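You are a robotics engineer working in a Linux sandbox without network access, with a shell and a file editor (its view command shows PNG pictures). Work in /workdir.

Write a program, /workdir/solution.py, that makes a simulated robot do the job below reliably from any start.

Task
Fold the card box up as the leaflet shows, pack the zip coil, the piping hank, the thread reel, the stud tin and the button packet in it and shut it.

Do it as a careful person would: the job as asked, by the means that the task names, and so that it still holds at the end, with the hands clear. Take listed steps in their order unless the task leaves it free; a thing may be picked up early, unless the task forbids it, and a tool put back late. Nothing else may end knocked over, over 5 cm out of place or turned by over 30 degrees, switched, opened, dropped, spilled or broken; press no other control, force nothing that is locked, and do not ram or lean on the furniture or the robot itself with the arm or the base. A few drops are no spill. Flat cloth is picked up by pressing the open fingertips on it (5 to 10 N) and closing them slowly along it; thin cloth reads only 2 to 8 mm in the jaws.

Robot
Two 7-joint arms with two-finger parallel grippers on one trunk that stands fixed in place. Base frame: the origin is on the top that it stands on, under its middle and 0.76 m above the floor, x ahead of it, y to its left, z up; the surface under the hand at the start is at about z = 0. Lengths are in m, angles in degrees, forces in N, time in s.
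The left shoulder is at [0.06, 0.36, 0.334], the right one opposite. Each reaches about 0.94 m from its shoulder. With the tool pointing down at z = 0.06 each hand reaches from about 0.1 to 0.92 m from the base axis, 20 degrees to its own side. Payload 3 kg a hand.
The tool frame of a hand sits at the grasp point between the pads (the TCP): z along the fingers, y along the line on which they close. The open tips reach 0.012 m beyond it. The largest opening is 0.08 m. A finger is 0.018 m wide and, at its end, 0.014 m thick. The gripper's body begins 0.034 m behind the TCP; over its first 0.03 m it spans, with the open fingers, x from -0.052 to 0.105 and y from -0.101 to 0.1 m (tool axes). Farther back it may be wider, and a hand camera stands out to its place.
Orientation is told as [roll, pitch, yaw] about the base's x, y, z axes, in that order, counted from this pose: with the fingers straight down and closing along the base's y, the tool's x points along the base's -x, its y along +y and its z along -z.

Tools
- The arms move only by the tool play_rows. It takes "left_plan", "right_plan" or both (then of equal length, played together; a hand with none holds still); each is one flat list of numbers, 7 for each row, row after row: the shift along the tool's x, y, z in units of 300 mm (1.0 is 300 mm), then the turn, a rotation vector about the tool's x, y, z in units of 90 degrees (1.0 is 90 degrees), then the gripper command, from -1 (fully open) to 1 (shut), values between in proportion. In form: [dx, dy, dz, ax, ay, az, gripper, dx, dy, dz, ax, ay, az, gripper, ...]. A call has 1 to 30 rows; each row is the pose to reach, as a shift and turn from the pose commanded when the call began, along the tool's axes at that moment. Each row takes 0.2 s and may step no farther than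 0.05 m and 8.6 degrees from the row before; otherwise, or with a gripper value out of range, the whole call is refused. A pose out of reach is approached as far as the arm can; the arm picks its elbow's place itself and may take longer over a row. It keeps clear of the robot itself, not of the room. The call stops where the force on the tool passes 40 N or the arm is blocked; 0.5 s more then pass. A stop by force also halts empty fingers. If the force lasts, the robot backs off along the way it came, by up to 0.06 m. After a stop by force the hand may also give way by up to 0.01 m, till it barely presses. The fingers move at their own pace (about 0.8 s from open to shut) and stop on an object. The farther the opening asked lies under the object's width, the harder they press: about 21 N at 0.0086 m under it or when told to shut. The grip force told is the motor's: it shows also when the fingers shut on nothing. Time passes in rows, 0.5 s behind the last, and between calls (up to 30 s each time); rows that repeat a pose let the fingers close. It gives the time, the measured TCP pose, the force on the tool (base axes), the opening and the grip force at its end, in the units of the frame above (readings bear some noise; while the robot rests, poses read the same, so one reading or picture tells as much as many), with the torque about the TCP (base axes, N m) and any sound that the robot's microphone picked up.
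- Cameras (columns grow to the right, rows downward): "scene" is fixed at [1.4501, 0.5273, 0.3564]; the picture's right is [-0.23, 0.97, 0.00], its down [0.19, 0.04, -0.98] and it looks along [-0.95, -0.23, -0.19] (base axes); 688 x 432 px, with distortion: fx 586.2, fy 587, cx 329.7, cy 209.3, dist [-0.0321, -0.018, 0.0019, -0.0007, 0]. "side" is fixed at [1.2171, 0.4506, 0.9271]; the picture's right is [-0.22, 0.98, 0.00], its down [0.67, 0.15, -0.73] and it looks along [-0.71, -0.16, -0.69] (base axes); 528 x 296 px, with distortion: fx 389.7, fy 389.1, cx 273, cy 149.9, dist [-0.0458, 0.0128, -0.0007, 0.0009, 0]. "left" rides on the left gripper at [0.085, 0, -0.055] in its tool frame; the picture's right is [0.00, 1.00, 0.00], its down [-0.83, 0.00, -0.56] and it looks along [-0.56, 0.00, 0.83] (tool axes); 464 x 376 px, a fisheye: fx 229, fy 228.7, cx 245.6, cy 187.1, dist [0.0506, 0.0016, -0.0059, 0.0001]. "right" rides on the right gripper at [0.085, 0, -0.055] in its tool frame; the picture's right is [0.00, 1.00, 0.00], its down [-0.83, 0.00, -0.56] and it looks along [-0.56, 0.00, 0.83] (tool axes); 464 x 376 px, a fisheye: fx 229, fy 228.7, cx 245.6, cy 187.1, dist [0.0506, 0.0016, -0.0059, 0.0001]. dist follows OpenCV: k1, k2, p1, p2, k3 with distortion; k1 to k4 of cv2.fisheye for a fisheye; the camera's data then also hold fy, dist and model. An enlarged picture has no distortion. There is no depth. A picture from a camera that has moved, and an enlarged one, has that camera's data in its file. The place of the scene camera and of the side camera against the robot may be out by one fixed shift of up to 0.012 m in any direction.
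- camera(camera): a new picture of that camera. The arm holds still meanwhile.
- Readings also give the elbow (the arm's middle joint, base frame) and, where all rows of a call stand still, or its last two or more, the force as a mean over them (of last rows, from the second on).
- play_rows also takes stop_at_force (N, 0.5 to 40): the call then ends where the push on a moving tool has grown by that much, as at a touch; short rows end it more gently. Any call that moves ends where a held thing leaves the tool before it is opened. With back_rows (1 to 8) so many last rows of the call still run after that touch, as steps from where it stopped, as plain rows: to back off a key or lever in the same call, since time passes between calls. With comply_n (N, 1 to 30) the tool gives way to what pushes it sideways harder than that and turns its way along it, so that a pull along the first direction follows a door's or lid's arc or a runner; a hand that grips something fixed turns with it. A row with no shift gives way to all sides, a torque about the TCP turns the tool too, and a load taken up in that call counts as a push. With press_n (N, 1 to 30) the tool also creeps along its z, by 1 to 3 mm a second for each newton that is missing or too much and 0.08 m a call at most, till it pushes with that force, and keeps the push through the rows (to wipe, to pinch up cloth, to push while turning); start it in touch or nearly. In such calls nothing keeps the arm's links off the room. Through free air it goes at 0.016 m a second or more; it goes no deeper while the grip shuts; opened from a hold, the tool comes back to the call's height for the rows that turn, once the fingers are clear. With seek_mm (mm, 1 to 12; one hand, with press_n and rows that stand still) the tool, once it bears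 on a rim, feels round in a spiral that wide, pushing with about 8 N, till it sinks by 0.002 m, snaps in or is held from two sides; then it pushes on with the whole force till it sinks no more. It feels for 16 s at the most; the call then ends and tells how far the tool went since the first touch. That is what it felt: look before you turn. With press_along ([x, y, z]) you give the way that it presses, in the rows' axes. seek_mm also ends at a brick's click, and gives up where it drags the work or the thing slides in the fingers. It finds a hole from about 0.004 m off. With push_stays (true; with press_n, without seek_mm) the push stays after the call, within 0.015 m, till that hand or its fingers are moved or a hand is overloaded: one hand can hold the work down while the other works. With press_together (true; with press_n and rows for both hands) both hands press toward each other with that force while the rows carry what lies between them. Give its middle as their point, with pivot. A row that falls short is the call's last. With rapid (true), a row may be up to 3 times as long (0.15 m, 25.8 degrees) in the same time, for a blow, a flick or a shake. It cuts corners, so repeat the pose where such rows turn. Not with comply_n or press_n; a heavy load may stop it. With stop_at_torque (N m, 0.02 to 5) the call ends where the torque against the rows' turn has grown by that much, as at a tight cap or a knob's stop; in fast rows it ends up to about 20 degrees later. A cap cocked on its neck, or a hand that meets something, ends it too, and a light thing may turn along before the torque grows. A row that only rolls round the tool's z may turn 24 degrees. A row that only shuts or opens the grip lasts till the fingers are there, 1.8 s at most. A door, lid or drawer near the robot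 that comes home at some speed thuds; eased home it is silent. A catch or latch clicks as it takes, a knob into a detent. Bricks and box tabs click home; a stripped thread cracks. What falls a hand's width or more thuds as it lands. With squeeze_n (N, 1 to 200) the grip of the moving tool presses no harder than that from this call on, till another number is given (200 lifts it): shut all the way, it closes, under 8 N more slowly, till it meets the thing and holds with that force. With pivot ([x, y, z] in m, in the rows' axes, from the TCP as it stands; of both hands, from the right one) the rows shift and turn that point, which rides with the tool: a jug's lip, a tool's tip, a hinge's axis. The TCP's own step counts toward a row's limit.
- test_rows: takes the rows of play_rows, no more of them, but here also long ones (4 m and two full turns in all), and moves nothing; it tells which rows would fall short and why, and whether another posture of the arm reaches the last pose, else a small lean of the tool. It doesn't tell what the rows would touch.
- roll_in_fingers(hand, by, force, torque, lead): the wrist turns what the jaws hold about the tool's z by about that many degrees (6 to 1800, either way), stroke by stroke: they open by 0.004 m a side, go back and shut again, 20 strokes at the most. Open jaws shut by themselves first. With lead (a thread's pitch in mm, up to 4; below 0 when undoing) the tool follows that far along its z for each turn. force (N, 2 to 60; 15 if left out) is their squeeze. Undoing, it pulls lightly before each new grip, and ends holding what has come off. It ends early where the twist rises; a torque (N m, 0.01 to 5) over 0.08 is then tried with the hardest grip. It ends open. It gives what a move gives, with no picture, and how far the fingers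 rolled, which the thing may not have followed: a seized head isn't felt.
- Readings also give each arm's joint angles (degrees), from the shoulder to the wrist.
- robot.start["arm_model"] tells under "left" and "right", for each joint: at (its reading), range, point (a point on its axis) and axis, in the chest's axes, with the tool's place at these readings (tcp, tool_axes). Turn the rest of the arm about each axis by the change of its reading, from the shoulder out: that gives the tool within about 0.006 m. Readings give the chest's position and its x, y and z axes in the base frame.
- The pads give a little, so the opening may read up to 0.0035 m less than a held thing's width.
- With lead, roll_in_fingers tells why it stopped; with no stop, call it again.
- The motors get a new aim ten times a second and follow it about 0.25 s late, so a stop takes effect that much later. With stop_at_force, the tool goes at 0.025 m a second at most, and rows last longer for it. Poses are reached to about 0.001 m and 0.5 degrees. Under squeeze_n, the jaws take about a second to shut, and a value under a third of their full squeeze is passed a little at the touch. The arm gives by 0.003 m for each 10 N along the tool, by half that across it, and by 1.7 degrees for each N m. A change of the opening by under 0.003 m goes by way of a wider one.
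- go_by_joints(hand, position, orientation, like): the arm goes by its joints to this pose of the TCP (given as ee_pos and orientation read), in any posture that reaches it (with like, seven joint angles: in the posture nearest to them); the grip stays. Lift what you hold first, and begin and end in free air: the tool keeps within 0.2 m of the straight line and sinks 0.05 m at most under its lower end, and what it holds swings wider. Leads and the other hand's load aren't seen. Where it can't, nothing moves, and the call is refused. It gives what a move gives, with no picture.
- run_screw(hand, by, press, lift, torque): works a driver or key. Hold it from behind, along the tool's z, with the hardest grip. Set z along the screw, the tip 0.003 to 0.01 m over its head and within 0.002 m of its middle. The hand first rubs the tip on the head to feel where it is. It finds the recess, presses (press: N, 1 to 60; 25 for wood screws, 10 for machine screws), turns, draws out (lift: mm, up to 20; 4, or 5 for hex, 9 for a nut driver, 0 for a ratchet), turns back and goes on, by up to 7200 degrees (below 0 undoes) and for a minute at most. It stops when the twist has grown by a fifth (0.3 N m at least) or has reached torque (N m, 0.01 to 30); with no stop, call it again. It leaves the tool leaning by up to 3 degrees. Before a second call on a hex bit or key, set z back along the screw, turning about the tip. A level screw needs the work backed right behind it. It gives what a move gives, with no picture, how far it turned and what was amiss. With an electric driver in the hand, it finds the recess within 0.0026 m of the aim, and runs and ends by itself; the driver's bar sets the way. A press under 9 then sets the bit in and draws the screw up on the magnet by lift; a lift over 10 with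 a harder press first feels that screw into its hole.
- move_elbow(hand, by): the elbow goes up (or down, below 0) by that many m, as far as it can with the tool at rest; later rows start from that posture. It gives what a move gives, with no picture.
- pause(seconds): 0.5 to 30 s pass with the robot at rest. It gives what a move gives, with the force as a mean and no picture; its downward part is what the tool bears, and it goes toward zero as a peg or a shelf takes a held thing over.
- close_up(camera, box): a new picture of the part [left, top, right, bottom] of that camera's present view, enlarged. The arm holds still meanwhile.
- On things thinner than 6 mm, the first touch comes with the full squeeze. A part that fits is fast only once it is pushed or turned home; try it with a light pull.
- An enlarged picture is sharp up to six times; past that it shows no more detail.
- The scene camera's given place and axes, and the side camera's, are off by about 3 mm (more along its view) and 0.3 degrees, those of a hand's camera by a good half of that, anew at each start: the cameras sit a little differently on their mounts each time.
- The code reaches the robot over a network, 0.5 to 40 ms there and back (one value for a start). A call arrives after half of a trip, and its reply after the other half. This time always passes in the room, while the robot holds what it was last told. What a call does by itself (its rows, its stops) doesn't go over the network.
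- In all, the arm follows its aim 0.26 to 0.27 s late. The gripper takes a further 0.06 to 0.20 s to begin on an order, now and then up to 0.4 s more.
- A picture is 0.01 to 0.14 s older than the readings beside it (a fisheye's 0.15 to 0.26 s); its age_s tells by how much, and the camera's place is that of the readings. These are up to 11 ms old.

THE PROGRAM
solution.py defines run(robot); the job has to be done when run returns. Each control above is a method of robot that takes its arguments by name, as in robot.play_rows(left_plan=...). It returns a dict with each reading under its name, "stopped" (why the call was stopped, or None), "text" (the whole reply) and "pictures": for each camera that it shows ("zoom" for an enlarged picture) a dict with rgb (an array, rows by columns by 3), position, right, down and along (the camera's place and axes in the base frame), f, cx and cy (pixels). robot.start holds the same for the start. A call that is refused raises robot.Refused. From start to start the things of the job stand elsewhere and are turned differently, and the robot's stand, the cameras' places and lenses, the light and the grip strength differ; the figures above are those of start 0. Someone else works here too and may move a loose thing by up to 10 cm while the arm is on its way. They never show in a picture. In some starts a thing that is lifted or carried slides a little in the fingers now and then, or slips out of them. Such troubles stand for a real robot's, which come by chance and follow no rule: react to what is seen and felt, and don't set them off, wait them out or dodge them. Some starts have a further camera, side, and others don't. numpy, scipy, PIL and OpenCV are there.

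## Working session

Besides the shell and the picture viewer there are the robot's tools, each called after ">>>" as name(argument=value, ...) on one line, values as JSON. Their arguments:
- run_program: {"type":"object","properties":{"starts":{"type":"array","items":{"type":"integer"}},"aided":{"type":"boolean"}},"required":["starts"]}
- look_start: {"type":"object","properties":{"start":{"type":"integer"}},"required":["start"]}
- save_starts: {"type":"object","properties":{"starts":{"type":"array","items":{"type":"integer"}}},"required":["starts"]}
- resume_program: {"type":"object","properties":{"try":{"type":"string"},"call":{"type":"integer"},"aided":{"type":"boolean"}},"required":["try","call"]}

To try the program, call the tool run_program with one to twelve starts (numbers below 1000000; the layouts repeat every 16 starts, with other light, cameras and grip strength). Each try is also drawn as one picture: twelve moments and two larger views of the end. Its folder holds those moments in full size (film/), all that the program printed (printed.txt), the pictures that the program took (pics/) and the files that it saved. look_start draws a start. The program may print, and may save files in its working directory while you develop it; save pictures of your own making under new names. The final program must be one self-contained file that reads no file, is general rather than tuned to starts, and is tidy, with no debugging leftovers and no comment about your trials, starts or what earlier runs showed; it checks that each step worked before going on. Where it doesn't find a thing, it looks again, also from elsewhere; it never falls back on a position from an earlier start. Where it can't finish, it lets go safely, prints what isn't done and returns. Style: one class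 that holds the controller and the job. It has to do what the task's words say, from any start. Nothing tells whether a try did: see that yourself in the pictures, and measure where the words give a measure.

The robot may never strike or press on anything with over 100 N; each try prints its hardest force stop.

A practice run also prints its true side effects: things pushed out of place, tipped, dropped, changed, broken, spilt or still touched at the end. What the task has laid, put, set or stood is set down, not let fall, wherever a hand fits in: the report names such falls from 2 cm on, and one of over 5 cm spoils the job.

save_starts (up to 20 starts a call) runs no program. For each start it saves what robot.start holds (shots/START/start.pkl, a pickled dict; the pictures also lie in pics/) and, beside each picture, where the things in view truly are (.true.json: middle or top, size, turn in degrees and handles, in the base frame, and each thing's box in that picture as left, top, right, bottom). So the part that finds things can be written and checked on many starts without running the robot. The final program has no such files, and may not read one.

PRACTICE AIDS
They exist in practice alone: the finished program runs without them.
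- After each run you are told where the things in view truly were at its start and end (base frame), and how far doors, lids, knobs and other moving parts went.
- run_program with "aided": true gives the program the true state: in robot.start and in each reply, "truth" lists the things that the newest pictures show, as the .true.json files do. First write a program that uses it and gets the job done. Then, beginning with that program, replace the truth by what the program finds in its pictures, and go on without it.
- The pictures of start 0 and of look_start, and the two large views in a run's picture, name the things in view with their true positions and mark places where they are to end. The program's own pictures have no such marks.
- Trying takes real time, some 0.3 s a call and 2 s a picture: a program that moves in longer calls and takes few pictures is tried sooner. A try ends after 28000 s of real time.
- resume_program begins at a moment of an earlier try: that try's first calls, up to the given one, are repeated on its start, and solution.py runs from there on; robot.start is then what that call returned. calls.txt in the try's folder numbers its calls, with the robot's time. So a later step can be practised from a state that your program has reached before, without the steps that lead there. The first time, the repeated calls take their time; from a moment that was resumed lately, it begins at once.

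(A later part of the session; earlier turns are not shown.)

```bash
cd /workdir; cat src/5_look.py; cat src/4_motion.py
```

```text
    # ----------------------------------------------------------------------------------------------------- looking

    def obstructions(self, things):
        """Spheres round the robot and, if asked, round tray and goods: centres and radii."""
        parts = [(self.tray[1] + TRAY_RIM @ self.tray[0].T - 0.007 * Z, [0.009] * len(TRAY_RIM))] * things
        parts += [(np.r_[self.whereabouts(name)[:2], 0.016][None], [0.034]) for name in {**self.goods, **self.packed} if things]
        for hand in HANDS:
            parts += [(arm_spheres(hand, self.joints(hand)), RADII),
                      (tip_spheres(*self.pose(hand), self.readings[f"{hand}_grip_width"]), [0.015, 0.018] * 2),
                      (FOOT[hand] + [(0, 0, 0.01), (-0.07, 0, 0.01), (0, 0, 0.09), (-0.06, 0, 0.08)], [0.095, 0.1, 0.08, 0.085])]
        return map(np.concatenate, zip(*parts))

    def picture(self, camera, around):
        """A new picture; that of the scene camera is enlarged round the given points, or whole if there are none."""
        if camera in HANDS:
            return self.call("camera", camera=camera)["pictures"][camera]
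        scene = mounted(self.robot.start["pictures"]["scene"], self.mounts[0])
        size = scene["rgb"].shape[1::-1]
        pixels = np.array([(0, 0), size]) if around is None else project(scene, around)
        box = np.r_[np.clip(pixels.min(0) - 20, 0, np.subtract(size, 60)), np.clip(pixels.max(0) + 20, 60, size)]
        return self.call("close_up", camera="scene", box=box.round().astype(int).tolist())["pictures"]["zoom"]

    def view(self, camera, around=None, things=True):
        i = CAMERAS.index(camera)
        view = mounted(dict(self.picture(camera, around), camera=camera, tint=self.tints[i]), self.mounts[i])
        shades = colours(cv2.GaussianBlur(view["rgb"].astype(np.float32), (0, 0), 0.7))
        return dict(view, maps=np.dstack([shades, free_range(view, *self.obstructions(things))]).astype(np.float32))

    def whereabouts(self, name):
        """A thing's place on the table. That of a packed thing is kept in the box's frame."""
        if name in self.goods:
            return self.goods[name]
        return np.r_[self.on_table(self.packed[name] * [1, 1, 0])[0][:2], self.packed[name][2] + self.place[2]]

    def box_views(self, cameras=CAMERAS):
        return [self.view(camera, placed(card_rim(self.angles), self.place[None])[0]) for camera in cameras]

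    def doubts(self, names):
        """By how many degrees each panel may have turned; the named ones have just been worked on."""
        fast = SPRUNG["inner wall"] if self.locked else ()
        loose = [name for name in ORDER[1:] if abs(self.angles[name]) > 3 or name == "lid" and self.angles["back wall"] > 3]
        jutting = [name for name in EARS if self.angles[PANELS[name][0]] > 50 > self.angles[name]]
        return np.array([0.3 if name in fast else 35 if name in names else 15 if name in jutting else 5 if name in loose else
                         1 if name in ("front wall", "back wall", "lid") else 0.3 for name in ORDER[1:]])

    def track(self, views, names=()):
        """Finds the box and the angles of its panels in the views; tells whether they bear it out."""
        doubts = np.r_[0.005, 0.005, 3, self.doubts(names)]
        guesses = [self.angles] + [{**self.angles, **dict(zip(lineage("tuck"), guess))} for guess in LID_GUESSES * ("lid" in names)]

        def match(place, angles):
            return match_card(views, np.r_[place, [angles[name] for name in ORDER[1:]]], doubts, self.mounts, self.mount_play)

        def best(matches):
            return max(matches, key=lambda found: found[3][1] - 0.3 * found[3][0])

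        found = best(match(self.place, angles) for angles in guesses)
        for spread, doubtful in (((0.04, 0.04, 20), 0.48), ((0.13, 0.13, 60), 0.48), ((0.22, 0.22, 100), 0.4)):
            if found[3][1] < doubtful * found[3][0]:
                found = best([found] + [match(search(functools.partial(overlap, views, card_surface(angles)), self.place, spread, 3000)[0], angles)
                                        for angles in guesses])
        state, mounts, covariance, (seen, borne) = found
        self.quality = borne / max(seen, 1), seen, borne, np.sqrt(covariance.diagonal())
        if borne < max(0.4 * seen, 15):
            return False
        self.mounts, self.mount_play = mounts, covariance[len(state):, len(state):] + MOUNT_PLAY / 5000
        self.place, self.unseen = state[:3], [name for name in names if covariance.diagonal()[ORDER.index(name) + 2] > 25 and name not in (*CHAINS["front wall"], "tuck")]
        self.angles.update({name: angle for name, angle, doubt in zip(ORDER[1:], state[3:], doubts[3:]) if doubt > 1})
        return True

    def measure(self, names=(), cameras=CAMERAS):
        """Finds the box anew after the named panels were worked on. Where a doubt is left, a free hand looks from above."""
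        names = [*names, *(name for name in EARS if PANELS[name][0] in names and not self.angles["front wall"] > 20)]
        names += ["lid", "tuck"] * ("back wall" in names) + [name for wall in CHAINS if wall in names for name in CHAINS[wall]]
        found = self.track(self.box_views(cameras), names)
        for attempt in range(3):
            if found and (self.busy or attempt or not self.unseen):
                return
            if self.busy:
                raise InterruptedError("the box is out of sight")
            self.hover(HANDS[attempt % 2:], self.on_table(-0.05 * X)[0], 0.24 + 0.04 * attempt)
            found = self.track(self.box_views(), names) or found
        if not found:
            raise RuntimeError("the box was lost from sight")

    def confirm_place(self):
        """Whether the box still lies as it did when the arms were planned."""
        place, angles = self.place, dict(self.angles)
        self.measure()
        return place_span(place, self.place) < 0.006 and all(abs(angles[name] - self.angles[name]) < 15 for name in angles)

    def learn_tint(self, view):
        points = placed(grid_points(np.linspace(-0.05, 0.05, 9), np.linspace(-0.06, 0.06, 9), CARD), self.place[None])[0]
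        values = sample(view, project(view, points))
        shown = values[:, 3] > norm(points - view["origin"])
        view["tint"][:3] += np.median(values[shown, :3], 0) if shown.sum() > 8 else 0

    def find_leaflet(self, views):
        place, score = seek(views, LEAFLET, (0.35, 0, 180), (0.25, 0.25, 70), 2000)
        frame, origin = place_frame(place)
        self.leaflet = frame @ turn(X, 60), origin, np.array([-0.21, 0, -0.004]), np.array([0.21, 0.305, 0.004])
        self.leaflet_foot = frame, origin, np.array([-0.21, 0, -1]), np.array([0.21, 0.19, 1])
        return score > 0.1

    def find_blank(self):
        """Finds blank, leaflet and table's edge, and learns from the blank's known outline how the cameras sit."""
        scene, views = self.view("scene"), []
        scene["tint"][:3] = np.median(scene["maps"][..., :3], (0, 1)) - ROOM_TINT
        self.place = seek([scene], BLANK, (0.3, 0.2, 0), (0.25, 0.3, 180), 1500)[0]
        self.learn_tint(scene)
        self.find_leaflet([scene])
        for hand, yaws in (("left", (-30, 0, 30)), ("left", range(90, 271, 30)), ("right", range(0, 360, 30))):
            self.hover((hand,), self.on_table(-0.05 * X)[0], 0.27, yaws)
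            views += self.box_views((hand, "scene"))
            self.learn_tint(views[-2])
            if hand == "left":
                self.place = seek(views[::2], BLANK, self.place, (0.1, 0.1, 180), 300)[0]
                self.find_leaflet([scene, *views[::2]])
        doubts = np.r_[0.02, 0.02, 5, np.full(len(ORDER) - 1, 0.01)]
        state, self.mounts, covariance, (seen, borne) = fit_card(views, np.r_[self.place, 0 * doubts[3:]], doubts, 0 * self.mounts, MOUNT_PLAY,
                                                                 (0.012, 0.012, 0.008, 0.005, 0.003, 0.002, 0.0015, 0.0015))
        self.place, self.mount_play = state[:3], 4 * covariance[len(state):, len(state):]
        self.quality = borne / max(seen, 1), seen, borne
        edge, score = seek(views[:4:2], TABLE_EDGE, (0.35, self.place[1] + 0.3, 0), (0, 0.25, 0))
        self.table_edge = edge[1] + 0.004
        return borne > 0.4 * seen and score > 0.04 and self.find_leaflet([mounted(scene, self.mounts[0]), *views[::2]])

    def find_thing(self, name, views, centre, spread):
        """Looks for a thing within that distance of the centre, notes it as packed or loose, and tells whether it is there."""
        place, score = seek(views, LOOKS[name], np.r_[centre[:2], 0], (spread, spread, 90 * bool(GOODS[name][1])), 300 + int(2e5 * spread ** 2))
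        self.score = score
        if score < (0.25 if spread < 0.03 else 0.55 if len(views) == 1 else 0.4):
            return False
        spot = np.r_[(place - self.place)[:2] @ turn(Z, self.place[2])[:2, :2], place[2] - self.place[2]]
        inside = abs(spot[0]) < 0.07 and abs(spot[1]) < 0.085
        (self.goods if inside else self.packed).pop(name, None)
        (self.packed if inside else self.goods)[name] = spot if inside else place
        return True

    def find_goods(self, names):
        """Looks for the things from above the tray, and for those that are missing from elsewhere; gives the last views."""
        tray, box = self.tray[1], place_frame(self.place)[1]
        for spot, height in ((tray, 0.22), (box, 0.22), (tray, 0.16), ((tray + box) / 2, 0.3)):
            self.hover(("left",), spot, height)
            around = placed(frame_points(0.15, 0.15, 0.02, 0.3), spot[None])[0]
            views = [self.view(camera, around, False) for camera in ("left", "scene")]
            names = [name for name in names if not any(self.find_thing(name, views[:count], spot, 0.2) for count in (2, 1))]
            if not names:
                return views
        raise RuntimeError(f"the {names[0]} wasn't found")

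    def set_tray(self, place):
        self.tray_place = place
        self.tray = *place_frame(place), np.array([-0.08, -0.135, -0.05]), np.array([0.08, 0.135, 0.033])

    def find_tray(self, views, guess):
        self.set_tray(search(functools.partial(rim_contrast, views), guess, (0.02, 0.02, 4), 6000)[0])

    def survey(self):
        for _ in range(3):
            if self.find_blank():
                break
        else:
            raise RuntimeError("the blank and the leaflet weren't found")
        self.set_tray(seek([self.view("scene")], LOOKS["zip coil"], (0.5, 0.2, 0), (0.3, 0.4, 0), 12000)[0])
        views = self.find_goods(GOODS)
        self.find_tray(views, np.r_[np.mean([self.whereabouts(name) for name in GOODS], 0)[:2], self.whereabouts("piping hank")[2] + 90])
# -------------------------------------------------------------------------------------------------------- controller

LATTICE = np.stack(np.meshgrid(np.arange(0.12, 0.47, 0.015), np.arange(0.07, 0.54, 0.015), np.arange(-186, 241, 6),
                               indexing="ij"), -1)


class BoxPacker:
    """The controller and the job. A stopped move raises InterruptedError, a step that can't be done RuntimeError."""

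    def __init__(self, robot):
        self.robot = robot
        self.readings = dict(robot.start)
        self.aim = {hand: self.pose(hand) for hand in HANDS}
        self.opening = {hand: min(self.readings[f"{hand}_grip_width"], 0.08) for hand in HANDS}
        self.taken = {hand: self.joints(hand) for hand in HANDS}
        self.random = np.random.default_rng(0)
        self.busy, self.gripping, self.shunned, self.heard = [], {}, [], ""
        self.place, self.locked, self.rolls = None, False, 0
        self.angles = dict.fromkeys(PANELS, 0.0)
        self.leaflet = self.leaflet_foot = self.tray = np.eye(3), -9 * X, np.zeros(3), np.zeros(3)
        self.tray_place, self.table_edge = None, np.inf
        self.goods, self.packed, self.unseen = {}, {}, set()
        self.mounts, self.mount_play, self.tints = np.zeros((len(CAMERAS), 6)), MOUNT_PLAY, np.zeros((len(CAMERAS), 4), np.float32)

    # ------------------------------------------------------------------------------------------ readings and moves

    def call(self, control, **arguments):
        reply = getattr(self.robot, control)(**arguments)
        self.readings.update(reply)
        self.heard += "".join(line for line in reply["text"].splitlines() if line.startswith("heard"))
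        return reply

    def pose(self, hand):
        rotation = Rotation.from_euler("xyz", self.readings[f"{hand}_orientation"], degrees=True).as_matrix() @ DOWN
        return np.array(self.readings[f"{hand}_ee_pos"]), rotation

    def joints(self, hand):
        return np.radians(SIGNS[hand] * self.readings[f"{hand}_joint angles"] + OFFSETS)

    def force(self, hand):
        return np.array(self.readings[f"{hand}_force"])

    def on_table(self, point, rotation=np.eye(3)):
        """A pose given in the box's frame, in the base frame."""
        frame, origin = place_frame(self.place)
        return origin + frame @ point, frame @ rotation

    def play(self, hand, rows, **options):
        """Plays rows of (point, rotation, opening). Card may slip from the jaws unheeded unless they have taken it."""
        while rows:
            part, (origin, axes) = rows[:30], self.aim[hand]
            plan = [np.r_[axes.T @ (p - origin) / 0.3, Rotation.from_matrix(axes.T @ r).as_rotvec() / (np.pi / 2), 1 - w / 0.04]
                    for p, r, w in part]
            reply = self.call("play_rows", **{f"{hand}_plan": np.concatenate(plan).tolist()}, **options)
            stop = reply["stopped"] or ("out of reach" if "out of reach" in reply["text"] else "")
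            self.aim[hand], self.opening[hand], rows = part[-1][:2], part[-1][2], rows[30:]
            if stop:
                self.aim.update({h: self.pose(h) for h in HANDS if h == hand or "force" in stop})
                self.shunned += [(hand, self.taken[hand])] * (stop == "out of reach")
                slip = re.search(r"row (\d+).*left the tool", stop)
                if not slip or hand in self.gripping:
                    raise InterruptedError(stop)
                rows = part[max(int(slip[1]) - 2, 0):] + rows

    def move(self, hand, *stops, step=0.04, **options):
        """Goes straight from stop to stop; each is a point or a dict of `point`, `rotation`, `opening`, `step`."""
        (point, rotation), opening, rows = self.aim[hand], self.opening[hand], []
        for stop in stops:
            stop = stop if isinstance(stop, dict) else dict(point=stop)
            goal, facing, opening = stop.get("point", point), stop.get("rotation", rotation), stop.get("opening", opening)
            spin = Rotation.from_matrix(rotation.T @ facing).as_rotvec()
            count = max(1, int(np.ceil(max(norm(goal - point) / stop.get("step", step), np.degrees(norm(spin)) / 8))))
            rows += [(point + (goal - point) * k, rotation @ Rotation.from_rotvec(spin * k).as_matrix(), opening)
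< truncated lines 241-438 >
...     room = np.minimum(room, np.minimum(self.room_for_spheres(tips, 0.016), (centres[..., 2] - radii).min(-1) - 0.045))
        for block in blocks:
            room = np.minimum(room, (block_distance(centres, block) - radii).min(-1) - 0.01)
        return room

    def wish(self, hand, joints, target):
        """A posture worth trying next: the hand shifted, the arm parked, or something on the way to the target."""
        kind, noise = self.random.integers(6), self.random.normal(0, 1, 7)
        if kind < 2:
            tool = joint_frames(hand, joints[None])[:, 7]
            joints = follow(hand, joints[None], tool[:, :3, 3] + 0.08 * noise[:3] + 0.1 * kind * Z, tool[:, :3, :3])[0][0]
        elif kind == 2:
            joints = np.r_[PARKED[hand][self.random.integers(len(PARKED[hand]))][:6], (joints[6] + target[6]) / 2]
        else:
            joints = joints + (target - joints) * self.random.uniform(0, 1.2) + 0.2 * (kind - 3) * noise
        return np.clip(joints, LIMITS[hand][0] + 0.1, LIMITS[hand][1] - 0.1)

    def route(self, goal, direct):
        """Pairs of postures that lead to a goal with one arm moving at a time, found by growing a tree from either end."""
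        ends, blocks = np.array([[self.joints(hand) for hand in HANDS], goal]), self.card_blocks(self.place, [self.angles])
        rooms = np.array([[self.room_in_passing(HANDS[i], end[i:i + 1], blocks, end[1 - i])[0] for i in (0, 1)] for end in ends])

        def advance(pair, i, posture):
            line = np.linspace(pair[i], posture, int(np.abs(posture - pair[i]).max() / 0.06) + 2)
            need = (rooms[:, i] + 0.03 * np.abs(line[:, None] - ends[:, i]).max(2)).min(1) - 0.003
            free = self.room_in_passing(HANDS[i], line, blocks, pair[1 - i]) > np.minimum(need, 0.012)
            moved = pair.copy()
            moved[i] = line[-1 if free.all() else max(free.argmin() - 2, 0)]
            return moved

        def join(a, b):
            for i in (0, 1):
                middle = advance(a, i, b[i])
                if (middle[i] == b[i]).all() and (advance(middle, 1 - i, b[1 - i]) == b).all():
                    return [middle, b]
            return None

        trees, path = [[[end]] for end in ends], [*ends] if direct and join(*ends) else None
        for attempt in range(1200 * (rooms[1].min() > -0.01)):
            if path:
                break
            grown, met, i = trees[attempt % 2], trees[1 - attempt % 2], self.random.integers(2)
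            branch = grown[int(len(grown) * self.random.uniform() ** 0.6)] if attempt % 10 > 1 else grown[0]
            node = advance(branch[-1], i, self.wish(HANDS[i], branch[-1][i], met[0][0][i]))
            if np.abs(node - branch[-1]).max() > 0.15 and abs(node[i, 1]) > 0.1:
                grown.append(branch + [node])
                for nearest in [min(met, key=lambda b: np.abs(b[-1] - node).sum()), met[self.random.integers(len(met))]]:
                    if not path and join(*(node, nearest[-1])[::-1 if attempt % 2 else 1]):
                        path = (grown[-1] + nearest[::-1])[::-1 if attempt % 2 else 1]
        route, at = path and [path[0]], 0
        while path and at < len(path) - 1:
            for k in range(len(path) - 1 if direct or at else 1, at, -1):
                steps = join(path[at], path[k])
                if steps:
                    break
            route, at = route + (steps or [path[k]]), k
        return route

    @staticmethod
    def legs(hand, start, goal):
        """Splits a move by joints so that the tool keeps near a straight line in each leg."""
        for count in itertools.count(1):
            track = joint_frames(hand, np.linspace(start, goal, 8 * count + 1))[:, 7, :3, 3]
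            parts = [track[8 * i:8 * i + 9] for i in range(count)]
            if all(norm(p - np.linspace(p[0], p[-1], 9)).max() < 0.12 and p[:, 2].min() > p[[0, -1], 2].min() - 0.03 for p in parts):
                break
        choices = [[start + (goal - start) * (i + d) / count for d in (0, -0.15, 0.15, -0.3, 0.3)] for i in range(1, count)]
        return [next((q for q in c if abs(q[1]) > 0.1), c[0]) for c in choices] + [goal]

    def travel(self, hand, start, goal):
        """Moves one arm by its joints and tells whether it kept to the way."""
        for posture in self.legs(hand, start, goal):
            tool = joint_frames(hand, posture)[7]
            try:
                reply = self.call("go_by_joints", hand=hand, position=tool[:3, 3].tolist(),
                                  orientation=Rotation.from_matrix(tool[:3, :3] @ DOWN).as_euler("xyz", degrees=True).tolist(),
                                  like=(SIGNS[hand] * (np.degrees(posture) - OFFSETS)).tolist())
            except self.robot.Refused:
                return False
            self.aim[hand] = self.pose(hand) if reply["stopped"] else (tool[:3, 3], tool[:3, :3])
            if reply["stopped"] or np.abs(self.joints(hand) - posture).max() > 0.25:
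                return False
        return True

    def take_postures(self, goals):
        """Brings both arms to their postures; where one refuses or strays, a new route is found from there."""
        self.taken = goals
        for attempt in range(4):
            route = self.route([goals[hand] for hand in HANDS], attempt == 0)
            if route is None:
                break
            if all(self.travel(hand, a[i], b[i]) for a, b in zip(route, route[1:]) for i, hand in enumerate(HANDS)
                   if np.abs(b[i] - a[i]).max() > 0.01):
                return True
        self.shunned += list(goals.items())
        return False

    def hover(self, hands, spot, height, yaws=range(0, 360, 30)):
        """Brings one of the hands to look down on a spot of the table; gives that hand, or None."""
        shifts = [np.zeros(3)] + [turn(Z, a) @ X * r for a in range(0, 360, 60) for r in (0.06, 0.12)]
        options = [option([(np.r_[spot[:2], height - 0.03] + shift, turn(Z, yaw) @ DOWN)],
                          -0.1 * norm(shift) - 0.1 * max(shift @ turn(Z, yaw)[:, 0], 0)) for yaw in yaws for shift in shifts]
        plan = self.plan_alone(options, 0.08, hands)
        return plan["hand"] if plan and self.take_postures(plan["postures"]) else None

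    # --------------------------------------------------------------------------------------------- placing the box

    def box_ways(self):
        """The cost of sliding the box to each place of the lattice, and a function that gives the way there."""
        rim, nodes = card_rim(self.angles), LATTICE.reshape(-1, 3)
        leeway = max(self.overhang(self.place, rim) + 0.006, 0)
        room = np.concatenate([self.room_for_box(part, rim, leeway) for part in np.array_split(nodes, 20)])
        least = min(self.room_for_box(self.place, rim, leeway) - 0.004, 0.002)
        toll = np.where(room > least, 1 + 300 * np.maximum(0.012 - room, 0), np.inf)
        grid, links = np.arange(len(nodes)).reshape(LATTICE.shape[:3]), []
        for step in [s for s in itertools.product((-1, 0, 1), repeat=3) if s > (0, 0, 0)]:
            a, b = (grid[tuple(slice(max(k * d, 0), n + min(k * d, 0)) for d, n in zip(step, grid.shape))].ravel() for k in (1, -1))
            cost = place_span(nodes[a], nodes[b]) * (toll[a] + toll[b]) / 2
            links.append(np.c_[a, b, cost][np.isfinite(cost)])
        near = np.flatnonzero((place_span(nodes, self.place) < 0.03) & np.isfinite(toll))
        links.append(np.c_[np.full(len(near), len(nodes)), near, (place_span(nodes[near], self.place) + 1e-6) * toll[near]])
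        a, b, cost = np.vstack(links).T
        graph = sparse.csr_matrix((cost, (a.astype(int), b.astype(int))), shape=(len(nodes) + 1,) * 2)
        costs, previous = dijkstra(graph, directed=False, indices=len(nodes), return_predecessors=True)

        def way_to(node):
            way = []
            while node != len(nodes):
                way, node = [nodes[node]] + way, previous[node]
            way, kept = np.array([self.place] + way), [0]
            rooms = np.minimum(self.room_for_box(way, rim, leeway), 0.011) - 0.001
            while kept[-1] < len(way) - 1:
                at = kept[-1]
                kept.append(next(k for k in range(len(way) - 1, at, -1) if k == at + 1 or (
                    self.room_for_box(place_line(way[at], way[k], 0.012), rim, leeway) > np.interp(
                        np.linspace(at, k, len(place_line(way[at], way[k], 0.012))), np.arange(len(way)), rooms)).all()))
            return np.vstack([way[:1]] + [place_line(way[a], way[b], 0.03)[1:] for a, b in zip(kept, kept[1:])])

        return costs[:-1], way_to

    def ease(self, job, places):
        """A quick guess at how well the arms can do a job at the places."""
        pairs = [(work, hold) for work, hold in job["pairs"] if work["options"] and (hold is None or hold["options"])]
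        if not pairs:
            return np.zeros(len(places))
        work, hold = pairs[len(pairs) // 2]
        spots = [b["points"][:, 1:, :2].mean(0) for b in (work, hold or work)]
        yaw = np.radians(places[:, 2:])
        spots = [np.stack([places[:, :1] + np.cos(yaw) * s[:, 0] - np.sin(yaw) * s[:, 1],
                           places[:, 1:2] + np.sin(yaw) * s[:, 0] + np.cos(yaw) * s[:, 1], 0 * yaw * s[:, 0]], -1) for s in spots]
        to_foot = [norm(s - FOOT["left"]).min(1) for s in spots]
        free = sum(np.minimum(block_distance(s, self.leaflet_foot).min(1), 0.1) for s in spots)
        leftwards = (spots[0].mean(1) - spots[1].mean(1)) @ (0.5, 0.85, 0)
        return 0.5 * free + np.max([np.minimum(to_foot[a], 0.32) + np.minimum(to_foot[1 - a], 0.22) + 0.25 * s * leftwards
                                    for a, s in ((0, 1), (1, -1))], 0)

    def find_place(self, job, rim, ahead):
        """The way to a place where the job, and if possible the jobs ahead, can be done with room to spare."""
        costs, way_to = self.box_ways()
        low, high = job.get("yaws", (-999, 999))
        places = LATTICE.reshape(-1, 3)
        nodes = np.flatnonzero(np.isfinite(costs) & (places[:, 2] > low) & (places[:, 2] < high) & self.supported(job, places + 0.004 * Y))
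        room = np.concatenate([self.room_for_box(part, rim) for part in np.array_split(places[nodes], 20)])
        nodes, room = nodes[room > 0.007], room[room > 0.007]
        places = places[nodes]
        promise = self.ease(job, places) + sum(0.5 * self.ease(j, places) for j in ahead) + np.minimum(room, 0.025) - 0.12 * costs[nodes]
        best, best_worth = None, 0.0
        for attempt in range(min(90, len(places))):
            i = promise.argmax()
            span = place_span(places, places[i])
            promise -= np.where(span < 0.03, 1, 0.02 * np.exp(-span / 0.08))
            plan = self.plan_job(job, places[i])
            worth = plan and min(plan["clear"], room[i], 0.012) * (1 + sum(
                j.get("yaws", (-999,))[0] < places[i, 2] and self.plan_job(j, places[i]) is not None for j in ahead))
            if plan and worth > best_worth:
                best, best_worth = nodes[i], worth
            if best_worth >= np.interp(attempt, [0, 12, 30, 60], [0.011 * (1 + len(ahead)), 0.011, 0.008, 0.004]):
                break
        return None if best is None else way_to(best)

    def slide_box(self, way):
        """Slides the box along a way, in as many grips as that takes."""
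        for _ in range(4):
            grips = grip_options(self.angles)
            for count in sorted({len(way), 2 * len(way) // 3 + 1, len(way) // 3 + 1, 3, 2} & set(range(2, len(way) + 1)))[::-1]:
                frames = [place_frame(place) for place in way[:count]]
                plan = self.plan_alone([option([(o + f @ g["pose"][0], f @ g["pose"][1]) for f, o in frames], g["merit"], grip=g)
                                        for g in grips], 0.04)
                if plan:
                    break
            else:
                break
            if not self.take_postures(plan["postures"]):
                continue
            if not self.confirm_place():
                break
            with contextlib.suppress(InterruptedError):
                self.drag(plan["hand"], plan["work"]["grip"], way[1:count])
            self.let_go()
            self.measure()
            if count == len(way) or place_span(self.place, way[count - 1]) > 0.03:
                break
            way = np.vstack([self.place, way[count:]])

    def drag(self, hand, grip, places):
        point, rotation = self.on_table(*grip["pose"])
        self.busy.append(hand)
        self.move(hand, dict(point=above(point), rotation=rotation, opening=grip["width"]), squeeze_n=200)
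        if "floor" in grip["panels"]:
            self.move(hand, point + Z * 0.012, dict(point=point + Z * 0.001, step=0.004), dict(point=point - Z * 0.002, step=0.001))
            self.push(hand, -Z, 6, 0.001)
            self.gripping[hand] = 0.08
            self.grip(hand, SLOT_SPAN - 0.008, 6, squeeze_n=12)
            held = abs(self.readings[f"{hand}_grip_width"] - SLOT_SPAN) < 0.003
        else:
            self.move(hand, point, step=0.02)
            held = self.take(hand, squeeze=15) > 0.001
        if held and len(places):
            sunk = self.aim[hand][0] - point
            try:
                self.move(hand, *[dict(point=o + f @ grip["pose"][0] + sunk, rotation=f @ grip["pose"][1])
                                  for f, o in map(place_frame, places)], step=0.014)
            finally:
                point, rotation = self.pose(hand)
                frame = rotation @ grip["pose"][1].T
                yaw = np.degrees(np.arctan2(frame[1, 0], frame[0, 0]))
                self.place = np.r_[(point - frame @ grip["pose"][0])[:2], (yaw - places[-1, 2] + 180) % 360 - 180 + places[-1, 2]]

    def stage(self, make_job, ahead=(), arms=True):
        """Brings the box and both arms to where a job can be done, and gives the plan for it."""
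        for attempt in range(8):
            job = make_job()
            rim = np.unique(np.vstack([card_rim(state) for state in job["states"] + [self.angles]]).round(4), axis=0)
            low, high = job.get("yaws", (-999, 999))
            fits = self.room_for_box(self.place, rim) > 0.001 and low - 10 < self.place[2] < high + 10
            plan = self.plan_job(job, self.place) if fits else None
            if plan is None or plan["clear"] < (0.005 if attempt == 0 else 0.001):
                way = self.find_place(job, rim, [make() for make in ahead] if attempt == 0 else [])
                if way is None and plan is None:
                    break
                if way is not None:
                    self.slide_box(way)
                    if place_span(self.place, way[0]) > 0.003:
                        continue
            if plan and (not arms or self.take_postures(plan["postures"]) and self.confirm_place()):
                return plan
        raise RuntimeError("no place was found at which both hands reach the box")
```

```bash
cd /workdir; cat src/2_card.py
```

```text
# -------------------------------------------------------------------------------------------------------------- card

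def rectangle(x0, x1, y0, y1):
    return [(x0, y0), (x1, y0), (x1, y1), (x0, y1)]


def blank():
    """The panels of the flat blank, in mm: parent, a point of the crease, the way out from it, outline."""
    panels = {"floor": (None, (0, 0), (1, 0), rectangle(-86.5, 86.5, -101.5, 101.5)),
              "front wall": ("floor", (86.5, 0), (1, 0), rectangle(86.5, 139.5, -102.7, 102.7)),
              "wall top": ("front wall", (139.5, 0), (1, 0), rectangle(139.5, 146.5, -98, 98)),
              "inner wall": ("wall top", (146.5, 0), (1, 0), rectangle(146.5, 197, -96.3, 96.3)),
              "back wall": ("floor", (-86.5, 0), (-1, 0), rectangle(-139.5, -86.5, -102, 102)),
              "lid": ("back wall", (-139.5, 0), (-1, 0), rectangle(-302.5, -139.5, -97.3, 97.3)),
              "tuck": ("lid", (-302.5, 0), (-1, 0), [(-302.5, -92), (-302.5, 92), (-348, 81.5), (-348, -81.5)])}
    for side, s in (("left", -1), ("right", 1)):
        panels[f"{side} side"] = ("floor", (0, 101.5 * s), (0, s), rectangle(-83.5, 83.5, 101.5 * s, 154 * s))
        outline = [(-146, 97.3), (-296, 97.3), (-279, 141.7), (-194, 141.7), (-169, 127.5), (-152, 112.5)]
        panels[f"{side} wing"] = ("lid", (-238, 97.3 * s), (0, s), [(x, y * s) for x, y in outline])
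        for end, e in (("front", 1), ("back", -1)):
            outline = [(83.5, 105), (142.5, 105), (142.5, 142.2), (123.5, 152.2), (83.5, 152.2)]
            panels[f"{side} {end} ear"] = (f"{side} side", (83.5 * e, 128.7 * s), (e, 0), [(x * e, y * s) for x, y in outline])
    return {name: (parent, np.r_[point, 1.5] / 1000, np.r_[way, 0.0], np.array(outline) / 1000)
            for name, (parent, point, way, outline) in panels.items()}


PANELS = blank()
SIDES = ("left side", "right side")
CARD = 0.003
WALL = 0.053
BOUNDS = {name: (np.r_[outline.min(0), 0], np.r_[outline.max(0), CARD]) for name, (*_, outline) in PANELS.items()}
# The front wall is raised by the edge of a panel farther out: the second crease and that panel.
CHAINS = {"front wall": ("wall top", "inner wall")}
SLOT_X, SLOT_SPAN = 0.0808, 0.074
EARS = ("left front ear", "right front ear", "left back ear", "right back ear")
# The folds in their order: how far the hand takes each, how the card then comes to rest, and the least that will do.
# The tuck is left springy, since it is its pressure on the inner wall that keeps the lid shut.
FOLDS = ([(name, 176, {name: 88}, 72) for name in SIDES] + [(name, 150, {name: 76}, 60) for name in EARS[:2]]
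         + [(name, 125, {name: 90}, 83) for name in EARS[2:]]
         + [("front wall", 115, {"front wall": 44, "wall top": 13, "inner wall": 0}, 30),
            ("inner wall", 180, {"wall top": 82, "inner wall": 98, **dict.fromkeys(("front wall", *SIDES, *EARS[:2]), 90)}, 80),
            ("tuck", 118, {"tuck": 60}, 50), ("left wing", 182, {"left wing": 90}, 85), ("right wing", 182, {"right wing": 90}, 85),
            ("back wall", 74, {"back wall": 24}, 18)])
OVERFOLD, SPRUNG, LEAST = ({fold[0]: fold[i] for fold in FOLDS} for i in (1, 2, 3))
# How tuck, lid and back wall may stand after the lid has been worked on.
LID_GUESSES = [(60, 0, 22), (55, 22, 45), (48, 46, 51), (48, 65, 80)]


def panel_frames(angles):
    """Rotation and shift of every panel in the box's frame."""
    frames = {}
    for name, (parent, point, way, _) in PANELS.items():
        if parent is None:
            frames[name] = np.eye(3), np.zeros(3)
        else:
            fold, (rotation, shift) = turn((way[1], -way[0], 0), angles.get(name, 0)), frames[parent]
            frames[name] = rotation @ fold, shift + rotation @ (point - fold @ point)
    return frames


def raised_blocks(angles):
    return {name: (rotation, shift, *BOUNDS[name]) for name, (rotation, shift) in panel_frames(angles).items()
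            if rotation[2, 2] < 0.995}


def crease(name, angles):
    """A point of a panel's crease, the crease's axis, and the way out and the normal that the panel has unfolded."""
    parent, point, way, _ = PANELS[name]
    rotation, shift = panel_frames(angles)[parent]
    return shift + rotation @ point, rotation @ cross(way, Z), rotation @ way, rotation @ Z


def reach_of(name):
    """How far the edge by which a panel is raised lies from its crease."""
    _, point, way, _ = PANELS[name]
    return ((PANELS[CHAINS.get(name, (name,))[-1]][3] - point[:2]) @ way[:2]).max()


def card_rim(angles):
    """Points along the edges of all panels."""
    points = []
    for name, (rotation, shift) in panel_frames(angles).items():
        outline = np.c_[PANELS[name][3], np.full(len(PANELS[name][3]), CARD / 2)]
        for a, b in zip(outline, np.roll(outline, -1, 0)):
            points.append(shift + np.linspace(a, b, int(norm(b - a) / 0.028) + 1, endpoint=False) @ rotation.T)
    return np.vstack(points)


def hand_room(points, rotation, width, blocks, touched=()):
    """Clearance of the hand from the table and from raised panels; the fingers may meet those in `touched`."""
    cloud = np.vstack([BODY, finger_points(width)]) @ rotation.T
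    body = np.arange(len(cloud)) < len(BODY)
    room = points[..., 2] + cloud[body, 2].min() - 0.004
    for name, (frame, shift, low, high) in blocks.items():
        top = shift[2] + np.maximum(frame[2] * low, frame[2] * high).sum()
        near = (cloud[:, 2] + points[..., 2].min() < top + 0.012) & (body | (name not in touched))
        if near.any():
            room = np.minimum(room, block_distance(points[..., None, :] + cloud[near], (frame, shift, low, high)).min(-1))
    return room


def first_touch(cloud, way, name, angles):
    """How far the points go along a way till they meet a panel (NaN if they pass it)."""
    (rotation, shift), (low, high) = panel_frames(angles)[name], BOUNDS[name]
    local, way = (cloud - shift) @ rotation, way @ rotation
    way = np.where(np.abs(way) < 1e-9, 1e-9, way)
    a, b = (low - local) / way, (high - local) / way
    enter, leave = np.minimum(a, b).max(1), np.maximum(a, b).min(1)
    return enter[enter <= leave].min() if (enter <= leave).any() else np.nan


# ------------------------------------------------------------------------------------------------ how folds are made

def option(poses, merit, **details):
    """One way for a hand to do a step: it comes down on the first of the poses, passes through the others and rises."""
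    first, last = ([(above(point), rotation)] for point, rotation in (poses[0], poses[-1]))
    return dict(poses=first + poses + last * (len(poses) > 1), merit=merit, **details)


def bundle(options, width=0.0):
    return dict(options=options, width=width, merit=np.array([o["merit"] for o in options]),
                points=np.array([[p for p, _ in o["poses"]] for o in options]),
                rotations=np.array([[r for _, r in o["poses"]] for o in options]))


def hold_options(spots, states, yaws=range(0, 360, 45)):
    """Shut fingers pressing the card on the table at one of the spots (x, y, merit), clear of the card in all states.

    A side that stands loose may be leaned outwards a little.
    """
    blocks = [raised_blocks({**state, **{side: 70 for side in SIDES if 70 < state[side] == states[0][side] and states[0]["front wall"] < 80}})
              for state in states]
    options = []
    for rotation, lean in leanings(yaws, (-35, -20, 0, 20, 35), (0, -14, 14) if "tuck" in blocks[0] else (0,)):
        points = np.array([(x, y, CARD) for x, y, _ in spots]) - lowest_point(SHUT_FINGERS @ rotation.T)
        rooms = np.min([hand_room(points, rotation, 0, b) for b in blocks], 0)
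        merits = np.minimum(hand_room(points, rotation, 0, raised_blocks(states[0])) - 0.002, 0) + np.minimum(rooms, 0.01) - 0.0002 * lean
        options += [option([(point, rotation)], spot[2] + merit) for point, room, merit, spot in zip(points, rooms, merits, spots) if room > 0.004]
    return bundle(options)


def clamp_options(states, spots):
    """Jaws that pinch a side wall at one of the spots (x, y, merit) and lean out of the way of the lid."""
    options, blocks = [], [raised_blocks(state) for state in states]
    for (x, y, merit), flip, lean in itertools.product(spots, (1, -1), (0, 15, 30, 42, 54)):
        pose = np.array([x, y, 0.043]), turn(Y, lean) @ pointing_down(flip * Y)
        room = min(hand_room(pose[0] + np.outer((-0.005, 0, 0.005), Y), pose[1], 0.01, b, (SIDES[y > 0],)).min() for b in blocks)
        if room > 0.003:
            options.append(option([pose], merit + min(room, 0.01), pinch=True))
    return bundle(options, 0.03)


def flap_state(angles, name, angle):
    if name in CHAINS:
        return {**angles, CHAINS[name][1]: 0, name: min(angle, 90), CHAINS[name][0]: max(angle - 90, 0)}
    return {**angles, name: angle}


def edge_height(name, angle):
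    a = np.radians(angle)
    return CARD / 2 + reach_of(name) * np.sin(a) - CARD / 2 * np.cos(a)


def flap_pose(angles, name, style, angle):
    """The pose of the shut hand when it has pushed a flap up by its edge, and then over, to that angle."""
    point, axis, out, _ = crease(name, angles)
    lean = style["lean"] * np.interp(angle, [45, 110], [0, 1])
    rotation, along = turn(axis, -lean) @ style["upright"], style["along"]
    cloud = SHUT_FINGERS @ rotation.T
    sole = cloud[SHUT_FINGERS[:, 2] > TIP - 0.0001]
    lead = lowest_point(sole[sole @ out < (sole @ out).min() + 0.001])
    foot, length, a = (point + axis * along) * [1, 1, 0], reach_of(name), np.radians(angle)
    state, panel = flap_state(angles, name, angle), CHAINS.get(name, (name,))[-1]
    if name in CHAINS and angle > 90:
        radial, normal = Z * np.sin(a) + out * np.cos(a), out * np.sin(a) - Z * np.cos(a)
        return foot + Z * (WALL + CARD / 2) + radial * (length - WALL - 0.014) + normal * 0.002 - lead, rotation
    deepest = 0.016 if name in CHAINS else 0.009
    bite = np.interp(angle, [33, 55], [min(edge_height(name, angles[name]) - 0.0005, deepest), deepest])
    height = min(edge_height(name, min(angle, 90)) - bite, length - 0.0125)
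    lever = length - np.interp(angle, [135, 165], [0.011, 0.011 if name in SIDES else 0.018 + 0.0008 * lean])
    pressed = CARD / 2 + lever * np.sin(a)
    if angle > 90:
        height = min(height, pressed)
    if angle <= 120:
        start = foot + out * (length + 0.05) + Z * height - lead
        return start - out * first_touch(start + cloud - Z * 0.0005, -out, panel, state), rotation
    start = foot + out * lever * np.cos(a) * min(1, height / pressed) + Z * 0.1 - lead
    return start - Z * first_touch(start + cloud, -Z, panel, state), rotation


def flap_job(angles, name):
    """Raising a flat flap: one pair of bundles for each point of its edge, the holder in line with it."""
    (point, axis, out, _), goal = crease(name, angles), OVERFOLD[name]
    alongs, backs, asides = {"side": ((-0.055, 0, 0.055), (0.1, 0.135, 0.168), (0,)),
                             "wall": ((-0.055, 0, 0.055), (0.125, 0.145, 0.16), (-0.02, 0, 0.02)),
                             "tuck": ((-0.05, 0, 0.05), (0.125, 0.145), (-0.035, 0, 0.035)),
                             "wing": ((0,), (0.1, 0.13, 0.16), (-0.015, 0, 0.015))}[name.split()[-1]]
    keys = (45, 90, (90 + goal) / 2)[:2 + (name in CHAINS)]
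    keys = [angles[name]] + [key for key in keys if key > angles[name] + 5] + [goal]
    states = [flap_state(angles, name, key) for key in keys]
    blocks = [raised_blocks(state) for state in states]
    touched = [other for other in PANELS if name in (other, PANELS[other][0])] + list(CHAINS.get(name, ())) + ["tuck"]
    rotations = [(turn(out, lean) @ pointing_down(flip * axis), -0.0002 * abs(lean))
                 for flip in (1, -1) for lean in (-15, -8, 0, 8, 15)]
    if name not in CHAINS:
        rotations += [(turn(out, lean) @ pointing_down(flip * out), -0.0002 * abs(lean) - 0.008)
                      for flip in (1, -1) for lean in (-40, -30, -15, 0, 15, 30, 40)]
    pairs = []
    for along in alongs:
        options = []
        for (upright, merit), lean in itertools.product(rotations, (0, 15, 32) if name in CHAINS else (0,) if name in SIDES else (0, 15)):
            style = dict(upright=upright, along=along, lean=lean)
            poses = [flap_pose(angles, name, style, key) for key in keys]
            poses[0] = poses[0][0] + out * 0.006, poses[0][1]
            if np.isfinite([p for p, _ in poses]).all():
                room = min(hand_room(*pose, 0, b, touched) for pose, b in zip(poses, blocks))
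                if room > 0.002:
                    options.append(option(poses + poses[-3:-2], merit + min(room, 0.01), style=style))
        held = [(*(point + axis * (along + aside) - out * back)[:2], -0.2 * abs(aside) - 0.05 * back) for back in backs for aside in asides]
        pairs.append((bundle(options), hold_options(held, states)))
    return dict(pairs=pairs, states=states + [flap_state(angles, name, angle) for angle in (20, 70) if angle > angles[name]],
                yaws=(50, 999) if PANELS[name][0] == "lid" else (-999, 999))


def ear_state(angles, name, angle, side_angle=85):
    return {**angles, name: angle, PANELS[name][0]: side_angle}


def ear_pose(angles, name, style, angle, side_angle=85):
    """The pose of the hand that pinches an ear by its top edge and so also holds its side nearly upright."""
    side, point, way, _ = PANELS[name]
    (rotation, shift), up = panel_frames(ear_state(angles, name, angle, side_angle))[name], PANELS[side][2]
    axes = np.stack([cross(style["flip"] * Z, -up), style["flip"] * Z, -up], 1) @ turn(Y, style["lean"])
    return shift + rotation @ (point + 0.044 * way + 0.017 * up), rotation @ axes


def crimp_pose(name, style, ahead, inward):
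    """The pose of jaws that straddle a side wall, so far ahead of a back ear's crease and so far inside the wall."""
    side, point, *_ = PANELS[name]
    return np.array([point[0] + ahead, 0, 0.042]) + PANELS[side][2] * (0.1015 - inward), ear_pose({}, name, style, 0, 90)[1]


def ear_job(angles, name):
    keys = np.linspace(min(angles[name], 80), OVERFOLD[name], 5)
    states = [ear_state(angles, name, key) for key in keys]
    blocks = [raised_blocks(state) for state in states]
    options = []
    for flip, lean in itertools.product((1, -1), (-14, 0, 14)):
        style = dict(flip=flip, lean=lean)
        poses = [ear_pose(angles, name, style, key) for key in keys]
        if name in EARS[2:]:
            poses += [poses[2], crimp_pose(name, style, -0.04, 0.015), crimp_pose(name, style, 0.033, 0)]
        if min(hand_room(*pose, CARD, b, (name, PANELS[name][0])) for pose, b in zip(poses, blocks + blocks[2:])) > 0.002:
            options.append(option(poses + poses[-2 if name in EARS[2:] else -3:][:1], -0.0005 * abs(lean), style=style))
    hinge = crease(name, angles)[0][:2]
    flat = [x for x, panel in ((-0.22, "lid"), (-0.17, "lid"), (-0.115, "back wall"), (-0.05, "floor"), (0, "floor"), (0.05, "floor"),
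                               (0.115, "front wall"), (0.17, "inner wall")) if panel not in blocks[0]]
    spots = [(x, y, 0) for x in flat for y in (-0.07, 0, 0.07) if 0.16 < norm(hinge - (x, y)) < 0.32]
    return dict(pairs=[(bundle(options, 0.05), hold_options(spots, states[::4], range(0, 360, 60)))], states=states[::2])


def jaw_pose(upright, along, x, z, width, tilt=0):
    """The pose of a hand across the front wall whose pad nearer the lid has its lower edge at (x, z); lengths in mm."""
    lean = turn(Y, -tilt)
    return (np.array([x, along, z]) + lean[:, 0] * width / 2) / 1000 + lean[:, 2] * TIP, lean @ upright


def squeeze_pose(upright, along, width, tilt):
    """The pose of jaws whose outer pad backs the front wall. Tilted, they draw the inner wall upwards as they close."""
    c, s = np.cos(np.radians(tilt)), np.sin(np.radians(tilt))
    return jaw_pose(upright, along, 88 - width * c + 17.5 * s, 42 - width * s - 17.5 * c, width, tilt)


def roll_path(angles):
    """The way (x, z, opening) of the jaw that raises the front wall and takes the inner wall over the ears and down.

    It first presses close to the creases, so that the wall top's gives way before the inner wall's does.
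    """
    over = [(76, 57, 64), (74, 55, 64), (54, 56, 64), (52, 45, 56), (52, 42, 39), (54, 30, 37), (58, 21, 33)]
    wall, top, inner = (angles[name] for name in ("front wall", "wall top", "inner wall"))
    if wall > 80 and top + inner > 135:
        return [(50, 66, 56), (50, 45, 50)] + over[-2:]
    walls, bends = np.radians(np.linspace(wall, 90, 6)), np.radians([0, top, top + inner])
    if top + inner < 35:
        x, z = 86.5 + np.cos(walls[:, None] + bends) @ (53, 7, 51) + 14.5, np.sin(walls[:, None] + bends) @ (53, 7, 51) - 17
        rise = [(x[0] + 12, z[0], 64), *zip(x, z, [64] * 6), (94, 78, 64), (87, 74, 64), (81, 68, 64)]
    else:
        a = np.c_[walls, walls + np.radians(min(top + 0.7 * inner, 95))]
        x, z = 86.5 + np.cos(a) @ (53, 20) + 14.5, 1.5 + np.sin(a) @ (53, 20) + 1.5
        rise = [(x[0] + 12, z[0] + 10, 64), *zip(x, z, [64] * 6)][:-1]
    return rise + over


def roll_job(angles):
    path, options = roll_path(angles), []
    for flip, along in itertools.product((1, -1), (-20, 0, 20)):
        upright = pointing_down(flip * X)
        poses = [jaw_pose(upright, along, *path[i]) for i in (0, len(path) // 3, -4)]
        poses += [squeeze_pose(upright, along, 41, 22), jaw_pose(upright, along, 83.5, 10, 0)]
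        options.append(option(poses, -abs(along) * 0.0001, along=along))
    state = flap_state(angles, "front wall", 180)
    spots = [(x, y, 0.05 * x - 0.1 * abs(y)) for x in (-0.23, -0.17, -0.115) for y in (-0.06, 0, 0.06)]
    return dict(pairs=[(bundle(options, 0.064), hold_options(spots, [state]))], states=[state], pressed=(0.09,))


def lift_pose(angles, wing, style, angle):
    """The pose of the hand that lifts the lid by a wing, which may turn in its jaws."""
    rotation, shift = panel_frames({**angles, "back wall": angle, "lid": 0, wing: 90})[wing]
    lean = np.interp(angle, [0, OVERFOLD["back wall"]], style["leans"])
    return shift + rotation @ (PANELS[wing][1] + 0.042 * PANELS[wing][2] - 0.035 * X), turn(Y, lean) @ pointing_down(style["flip"] * Y)


def lift_job(angles):
    """Raising the back wall with the lid; the holder stands on the side of the wing that is lifted if it can."""
    keys = np.linspace(angles["back wall"], OVERFOLD["back wall"], 4)
    states = [{**angles, "back wall": key} for key in keys]
    pairs = []
    for wing, y in (("left wing", -0.1015), ("right wing", 0.1015)):
        options = []
        for flip, leans in itertools.product((1, -1), itertools.product((-25, -10, 5), (19, 26))):
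            style = dict(flip=flip, leans=leans)
            poses = [lift_pose(angles, wing, style, key) for key in keys]
            if min(hand_room(*pose, CARD, raised_blocks(state), (wing,)) for pose, state in zip(poses, states)) > 0.002:
                options.append(option(poses + poses[1:2], -0.0001 * leans[0], style=style, wing=wing))
        spots = [(x, y, -0.1 * x) for x in (-0.025, -0.005, 0.015)] + [(x, -y, -0.1 * x - 0.006) for x in (-0.025, -0.005)]
        pairs.append((bundle(options, 0.04), clamp_options(states, spots)))
    return {"pairs": pairs, "states": states, "moves with the lid": True}


def fold_job(angles, name):
    special = {"inner wall": roll_job, "back wall": lift_job}
    return special[name](angles) if name in special else (ear_job if name in EARS else flap_job)(angles, name)


def lid_spot(wall, lid, tilt, radius, ahead, up):
    """Where (x, z, tilt) the open hand is when its point so far ahead of the rear pad and up meets the lid at a radius."""
    rotation, shift = panel_frames({"back wall": wall, "lid": lid})["lid"]
    x, _, z = 1000 * shift + rotation @ (-139.5 - radius, 0, 0) - turn(Y, -tilt) @ (ahead, 0, up)
    return x, max(z, 6), tilt


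def hook_spot(lid, x=-89.5, z=44):
    """Where the open hand is whose rear finger backs the back wall while its front finger keeps the lid at an angle."""
    a = np.radians(lid)
    return x, z, 90 - lid + np.degrees(np.arcsin((1.5 + (54.5 - z) * np.sin(a) + (x + 86.5) * np.cos(a)) / 80))


def lid_slope(angles):
    """The angle at which the lid's edge stands, seen from the crease of the back wall."""
    a = np.radians([angles["back wall"], angles["back wall"] + angles["lid"]])
    return np.degrees(np.arctan2(np.sin(a) @ (53, 165), np.cos(a) @ (53, 165)))


def raising_path(angles):
    """The end of the hand's body raises lid and back wall; the front finger breaks the lid's crease and slides up the lid."""
    path = []
    for wall in np.linspace(np.clip(lid_slope(angles) - 8, 18, 74), 90, 19):
        tilt = np.clip(1.1 * (wall - 21), 0, 43)
        radius, up = (165.5, 66) if wall + tilt < 90 else (np.interp(wall + tilt, [90, 133], [146, 128]), 47)
        path.append(lid_spot(wall, 0, tilt, radius, 140, up))
    return [(path[0][0] - 12, *path[0][1:])] + path + [lid_spot(90, lid, 43, 62, 94.5, 0) for lid in (6, 12, 18)] + [hook_spot(48)]


# The other hand first keeps the box from sliding, then pushes the tuck's edge over the inner wall with the end of its body.
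BRACING = [(126, 14, 0), (112.5, 14, 0)]
TUCKING = [(182, 45, 0)] + [(122.7 + 50.5 * np.sin(a), max(62.6 + 50.5 * np.cos(a), 13.2), 0) for a in np.radians(np.linspace(113, 168, 8))]


def shut_pose(style, x, z, tilt):
    return jaw_pose(*style, x, z, 80, tilt)


def shut_job(angles):
    pairs, path = [], raising_path(angles)
    for along in (0, -35, 35):
        styles = [(pointing_down(flip * X), along) for flip in (1, -1)]
        pair = []
        for spots in ([path[i] for i in (0, 6, 11, 19, -1)] + [hook_spot(65), hook_spot(76)], [BRACING[1], TUCKING[-1], TUCKING[0]]):
            poses = [[shut_pose(style, *spot) for spot in spots] for style in styles]
            pair.append(bundle([dict(poses=[(above(p[0][0], 0.175 if spots[0][0] < 0 else 0.115), p[0][1])] + p, style=style,
                                     merit=-0.0001 * abs(along)) for p, style in zip(poses, styles)], 0.08))
        pairs.append(pair)
    states = [angles] + [{**angles, "back wall": wall, "lid": lid} for wall, lid in ((55, 0), (90, 0), (90, 16), (90, 32), (90, 48))]
    return {"pairs": pairs, "states": states, "pressed": (-0.06, 0.07), "moves with the lid": True}


# What is packed, in order: its width between the jaws, its other side (None if it is round), its height, its spot in the box.
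GOODS = {"thread reel": (0.038, None, 0.028, (-0.001, 0.012)),
         "piping hank": (0.052, 0.066, 0.024, (-0.037, -0.043)),
         "button packet": (0.055, 0.040, 0.024, (-0.048, 0.041)),
         "zip coil": (0.050, None, 0.026, (0.041, -0.043)),
         "stud tin": (0.050, None, 0.022, (0.041, 0.043))}
GRIP_HEIGHT = 0.024


def thing_distance(points, name, place):
    """How far points lie from a thing's side."""
    width, length = GOODS[name][:2]
    local = (points[:, :2] - place[:2]) @ turn(Z, place[2])[:2, :2]
    return norm(np.maximum(np.abs(local) - (length / 2, width / 2), 0)) if length else norm(local) - width / 2


def pack_job(angles, name, packed):
    """Setting a thing down in the box. Only the left hand reaches all of the tray; near its own foot it has to lean."""
    width, length, height, spot = GOODS[name]
    options, blocks = [], raised_blocks(angles)
    for other in packed:
        half = np.array([GOODS[other][1] or GOODS[other][0], GOODS[other][0], 0]) / 2
        blocks[other] = np.eye(3), np.r_[GOODS[other][3], CARD], -half, half + Z * GOODS[other][2]
    foot = np.array([(x * (length or 0.8 * width) / 2, y * width / 2, -GRIP_HEIGHT) for x in (1, -1) for y in (1, -1)])
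    for flip, pitch, roll in itertools.product((1, -1), (0, -14, 14), (0, -10, 10, -19, 19)):
        tilt = turn(X, roll) @ turn(Y, pitch)
        rotation, point = tilt @ pointing_down(flip * Y), np.r_[spot, CARD] - tilt[2] @ foot[(foot @ tilt[2]).argmin()] * Z
        point[:2] += tilt[:2, 2] * (GRIP_HEIGHT - height / 2)
        rooms = [hand_room(point + Z * rise, rotation, width + 0.009, blocks, packed) for rise in (0, 0.003, 0.045, 0.09)]
        if min(rooms[1:]) > 0.002:
            options.append(option([(point + Z * 0.003 * (rooms[0] < 0.002), rotation)], -0.0008 * np.hypot(pitch, roll)))
    return dict(pairs=[(bundle(options, 0.06), None)], states=[angles], hands=("left",), yaws=(-115, 115))


def grip_options(angles):
    """Grips by which the box can be slid: across the two slots while it is flat, then on a wall."""
    grips, firm = [], angles["inner wall"] > 80
    if max(angles["left side"], angles["right side"]) < 55:
        for rotation, lean in leanings((0, 180), (-42, -33, 33, 42)):
            point = np.array([SLOT_X, 0, CARD]) - lowest_point(finger_points(0.079, 0.003) @ rotation.T)
            grips.append(dict(pose=(point, rotation), merit=0, panels=("floor",), width=0.079))
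    for name in [side for side in SIDES if angles[side] >= 55] + ["front wall"] * firm:
        point, axis, out, _ = crease(name, angles)
        inwards, panels = turn(axis, 0 if firm else 2.5), (name,) if name in SIDES else (name, *CHAINS[name], *EARS[:2])
        point = point + inwards @ Z * (0.047 if firm else 0.042) - out * 0.0035 * (name in CHAINS)
        for along, flip, lean in itertools.product((-0.04, 0, 0.04), (1, -1), (-30, -15, 0, 15, 30)):
            grips.append(dict(pose=(point + axis * along - Z * 0.0001 * firm * abs(lean), inwards @ turn(out, lean) @ pointing_down(flip * out)),
                              merit=-0.0002 * abs(lean), panels=panels, width=0.04))
    blocks = raised_blocks(angles)
    return [g for g in grips if hand_room(*g["pose"], g["width"], blocks, g["panels"]) > 0.002]
```

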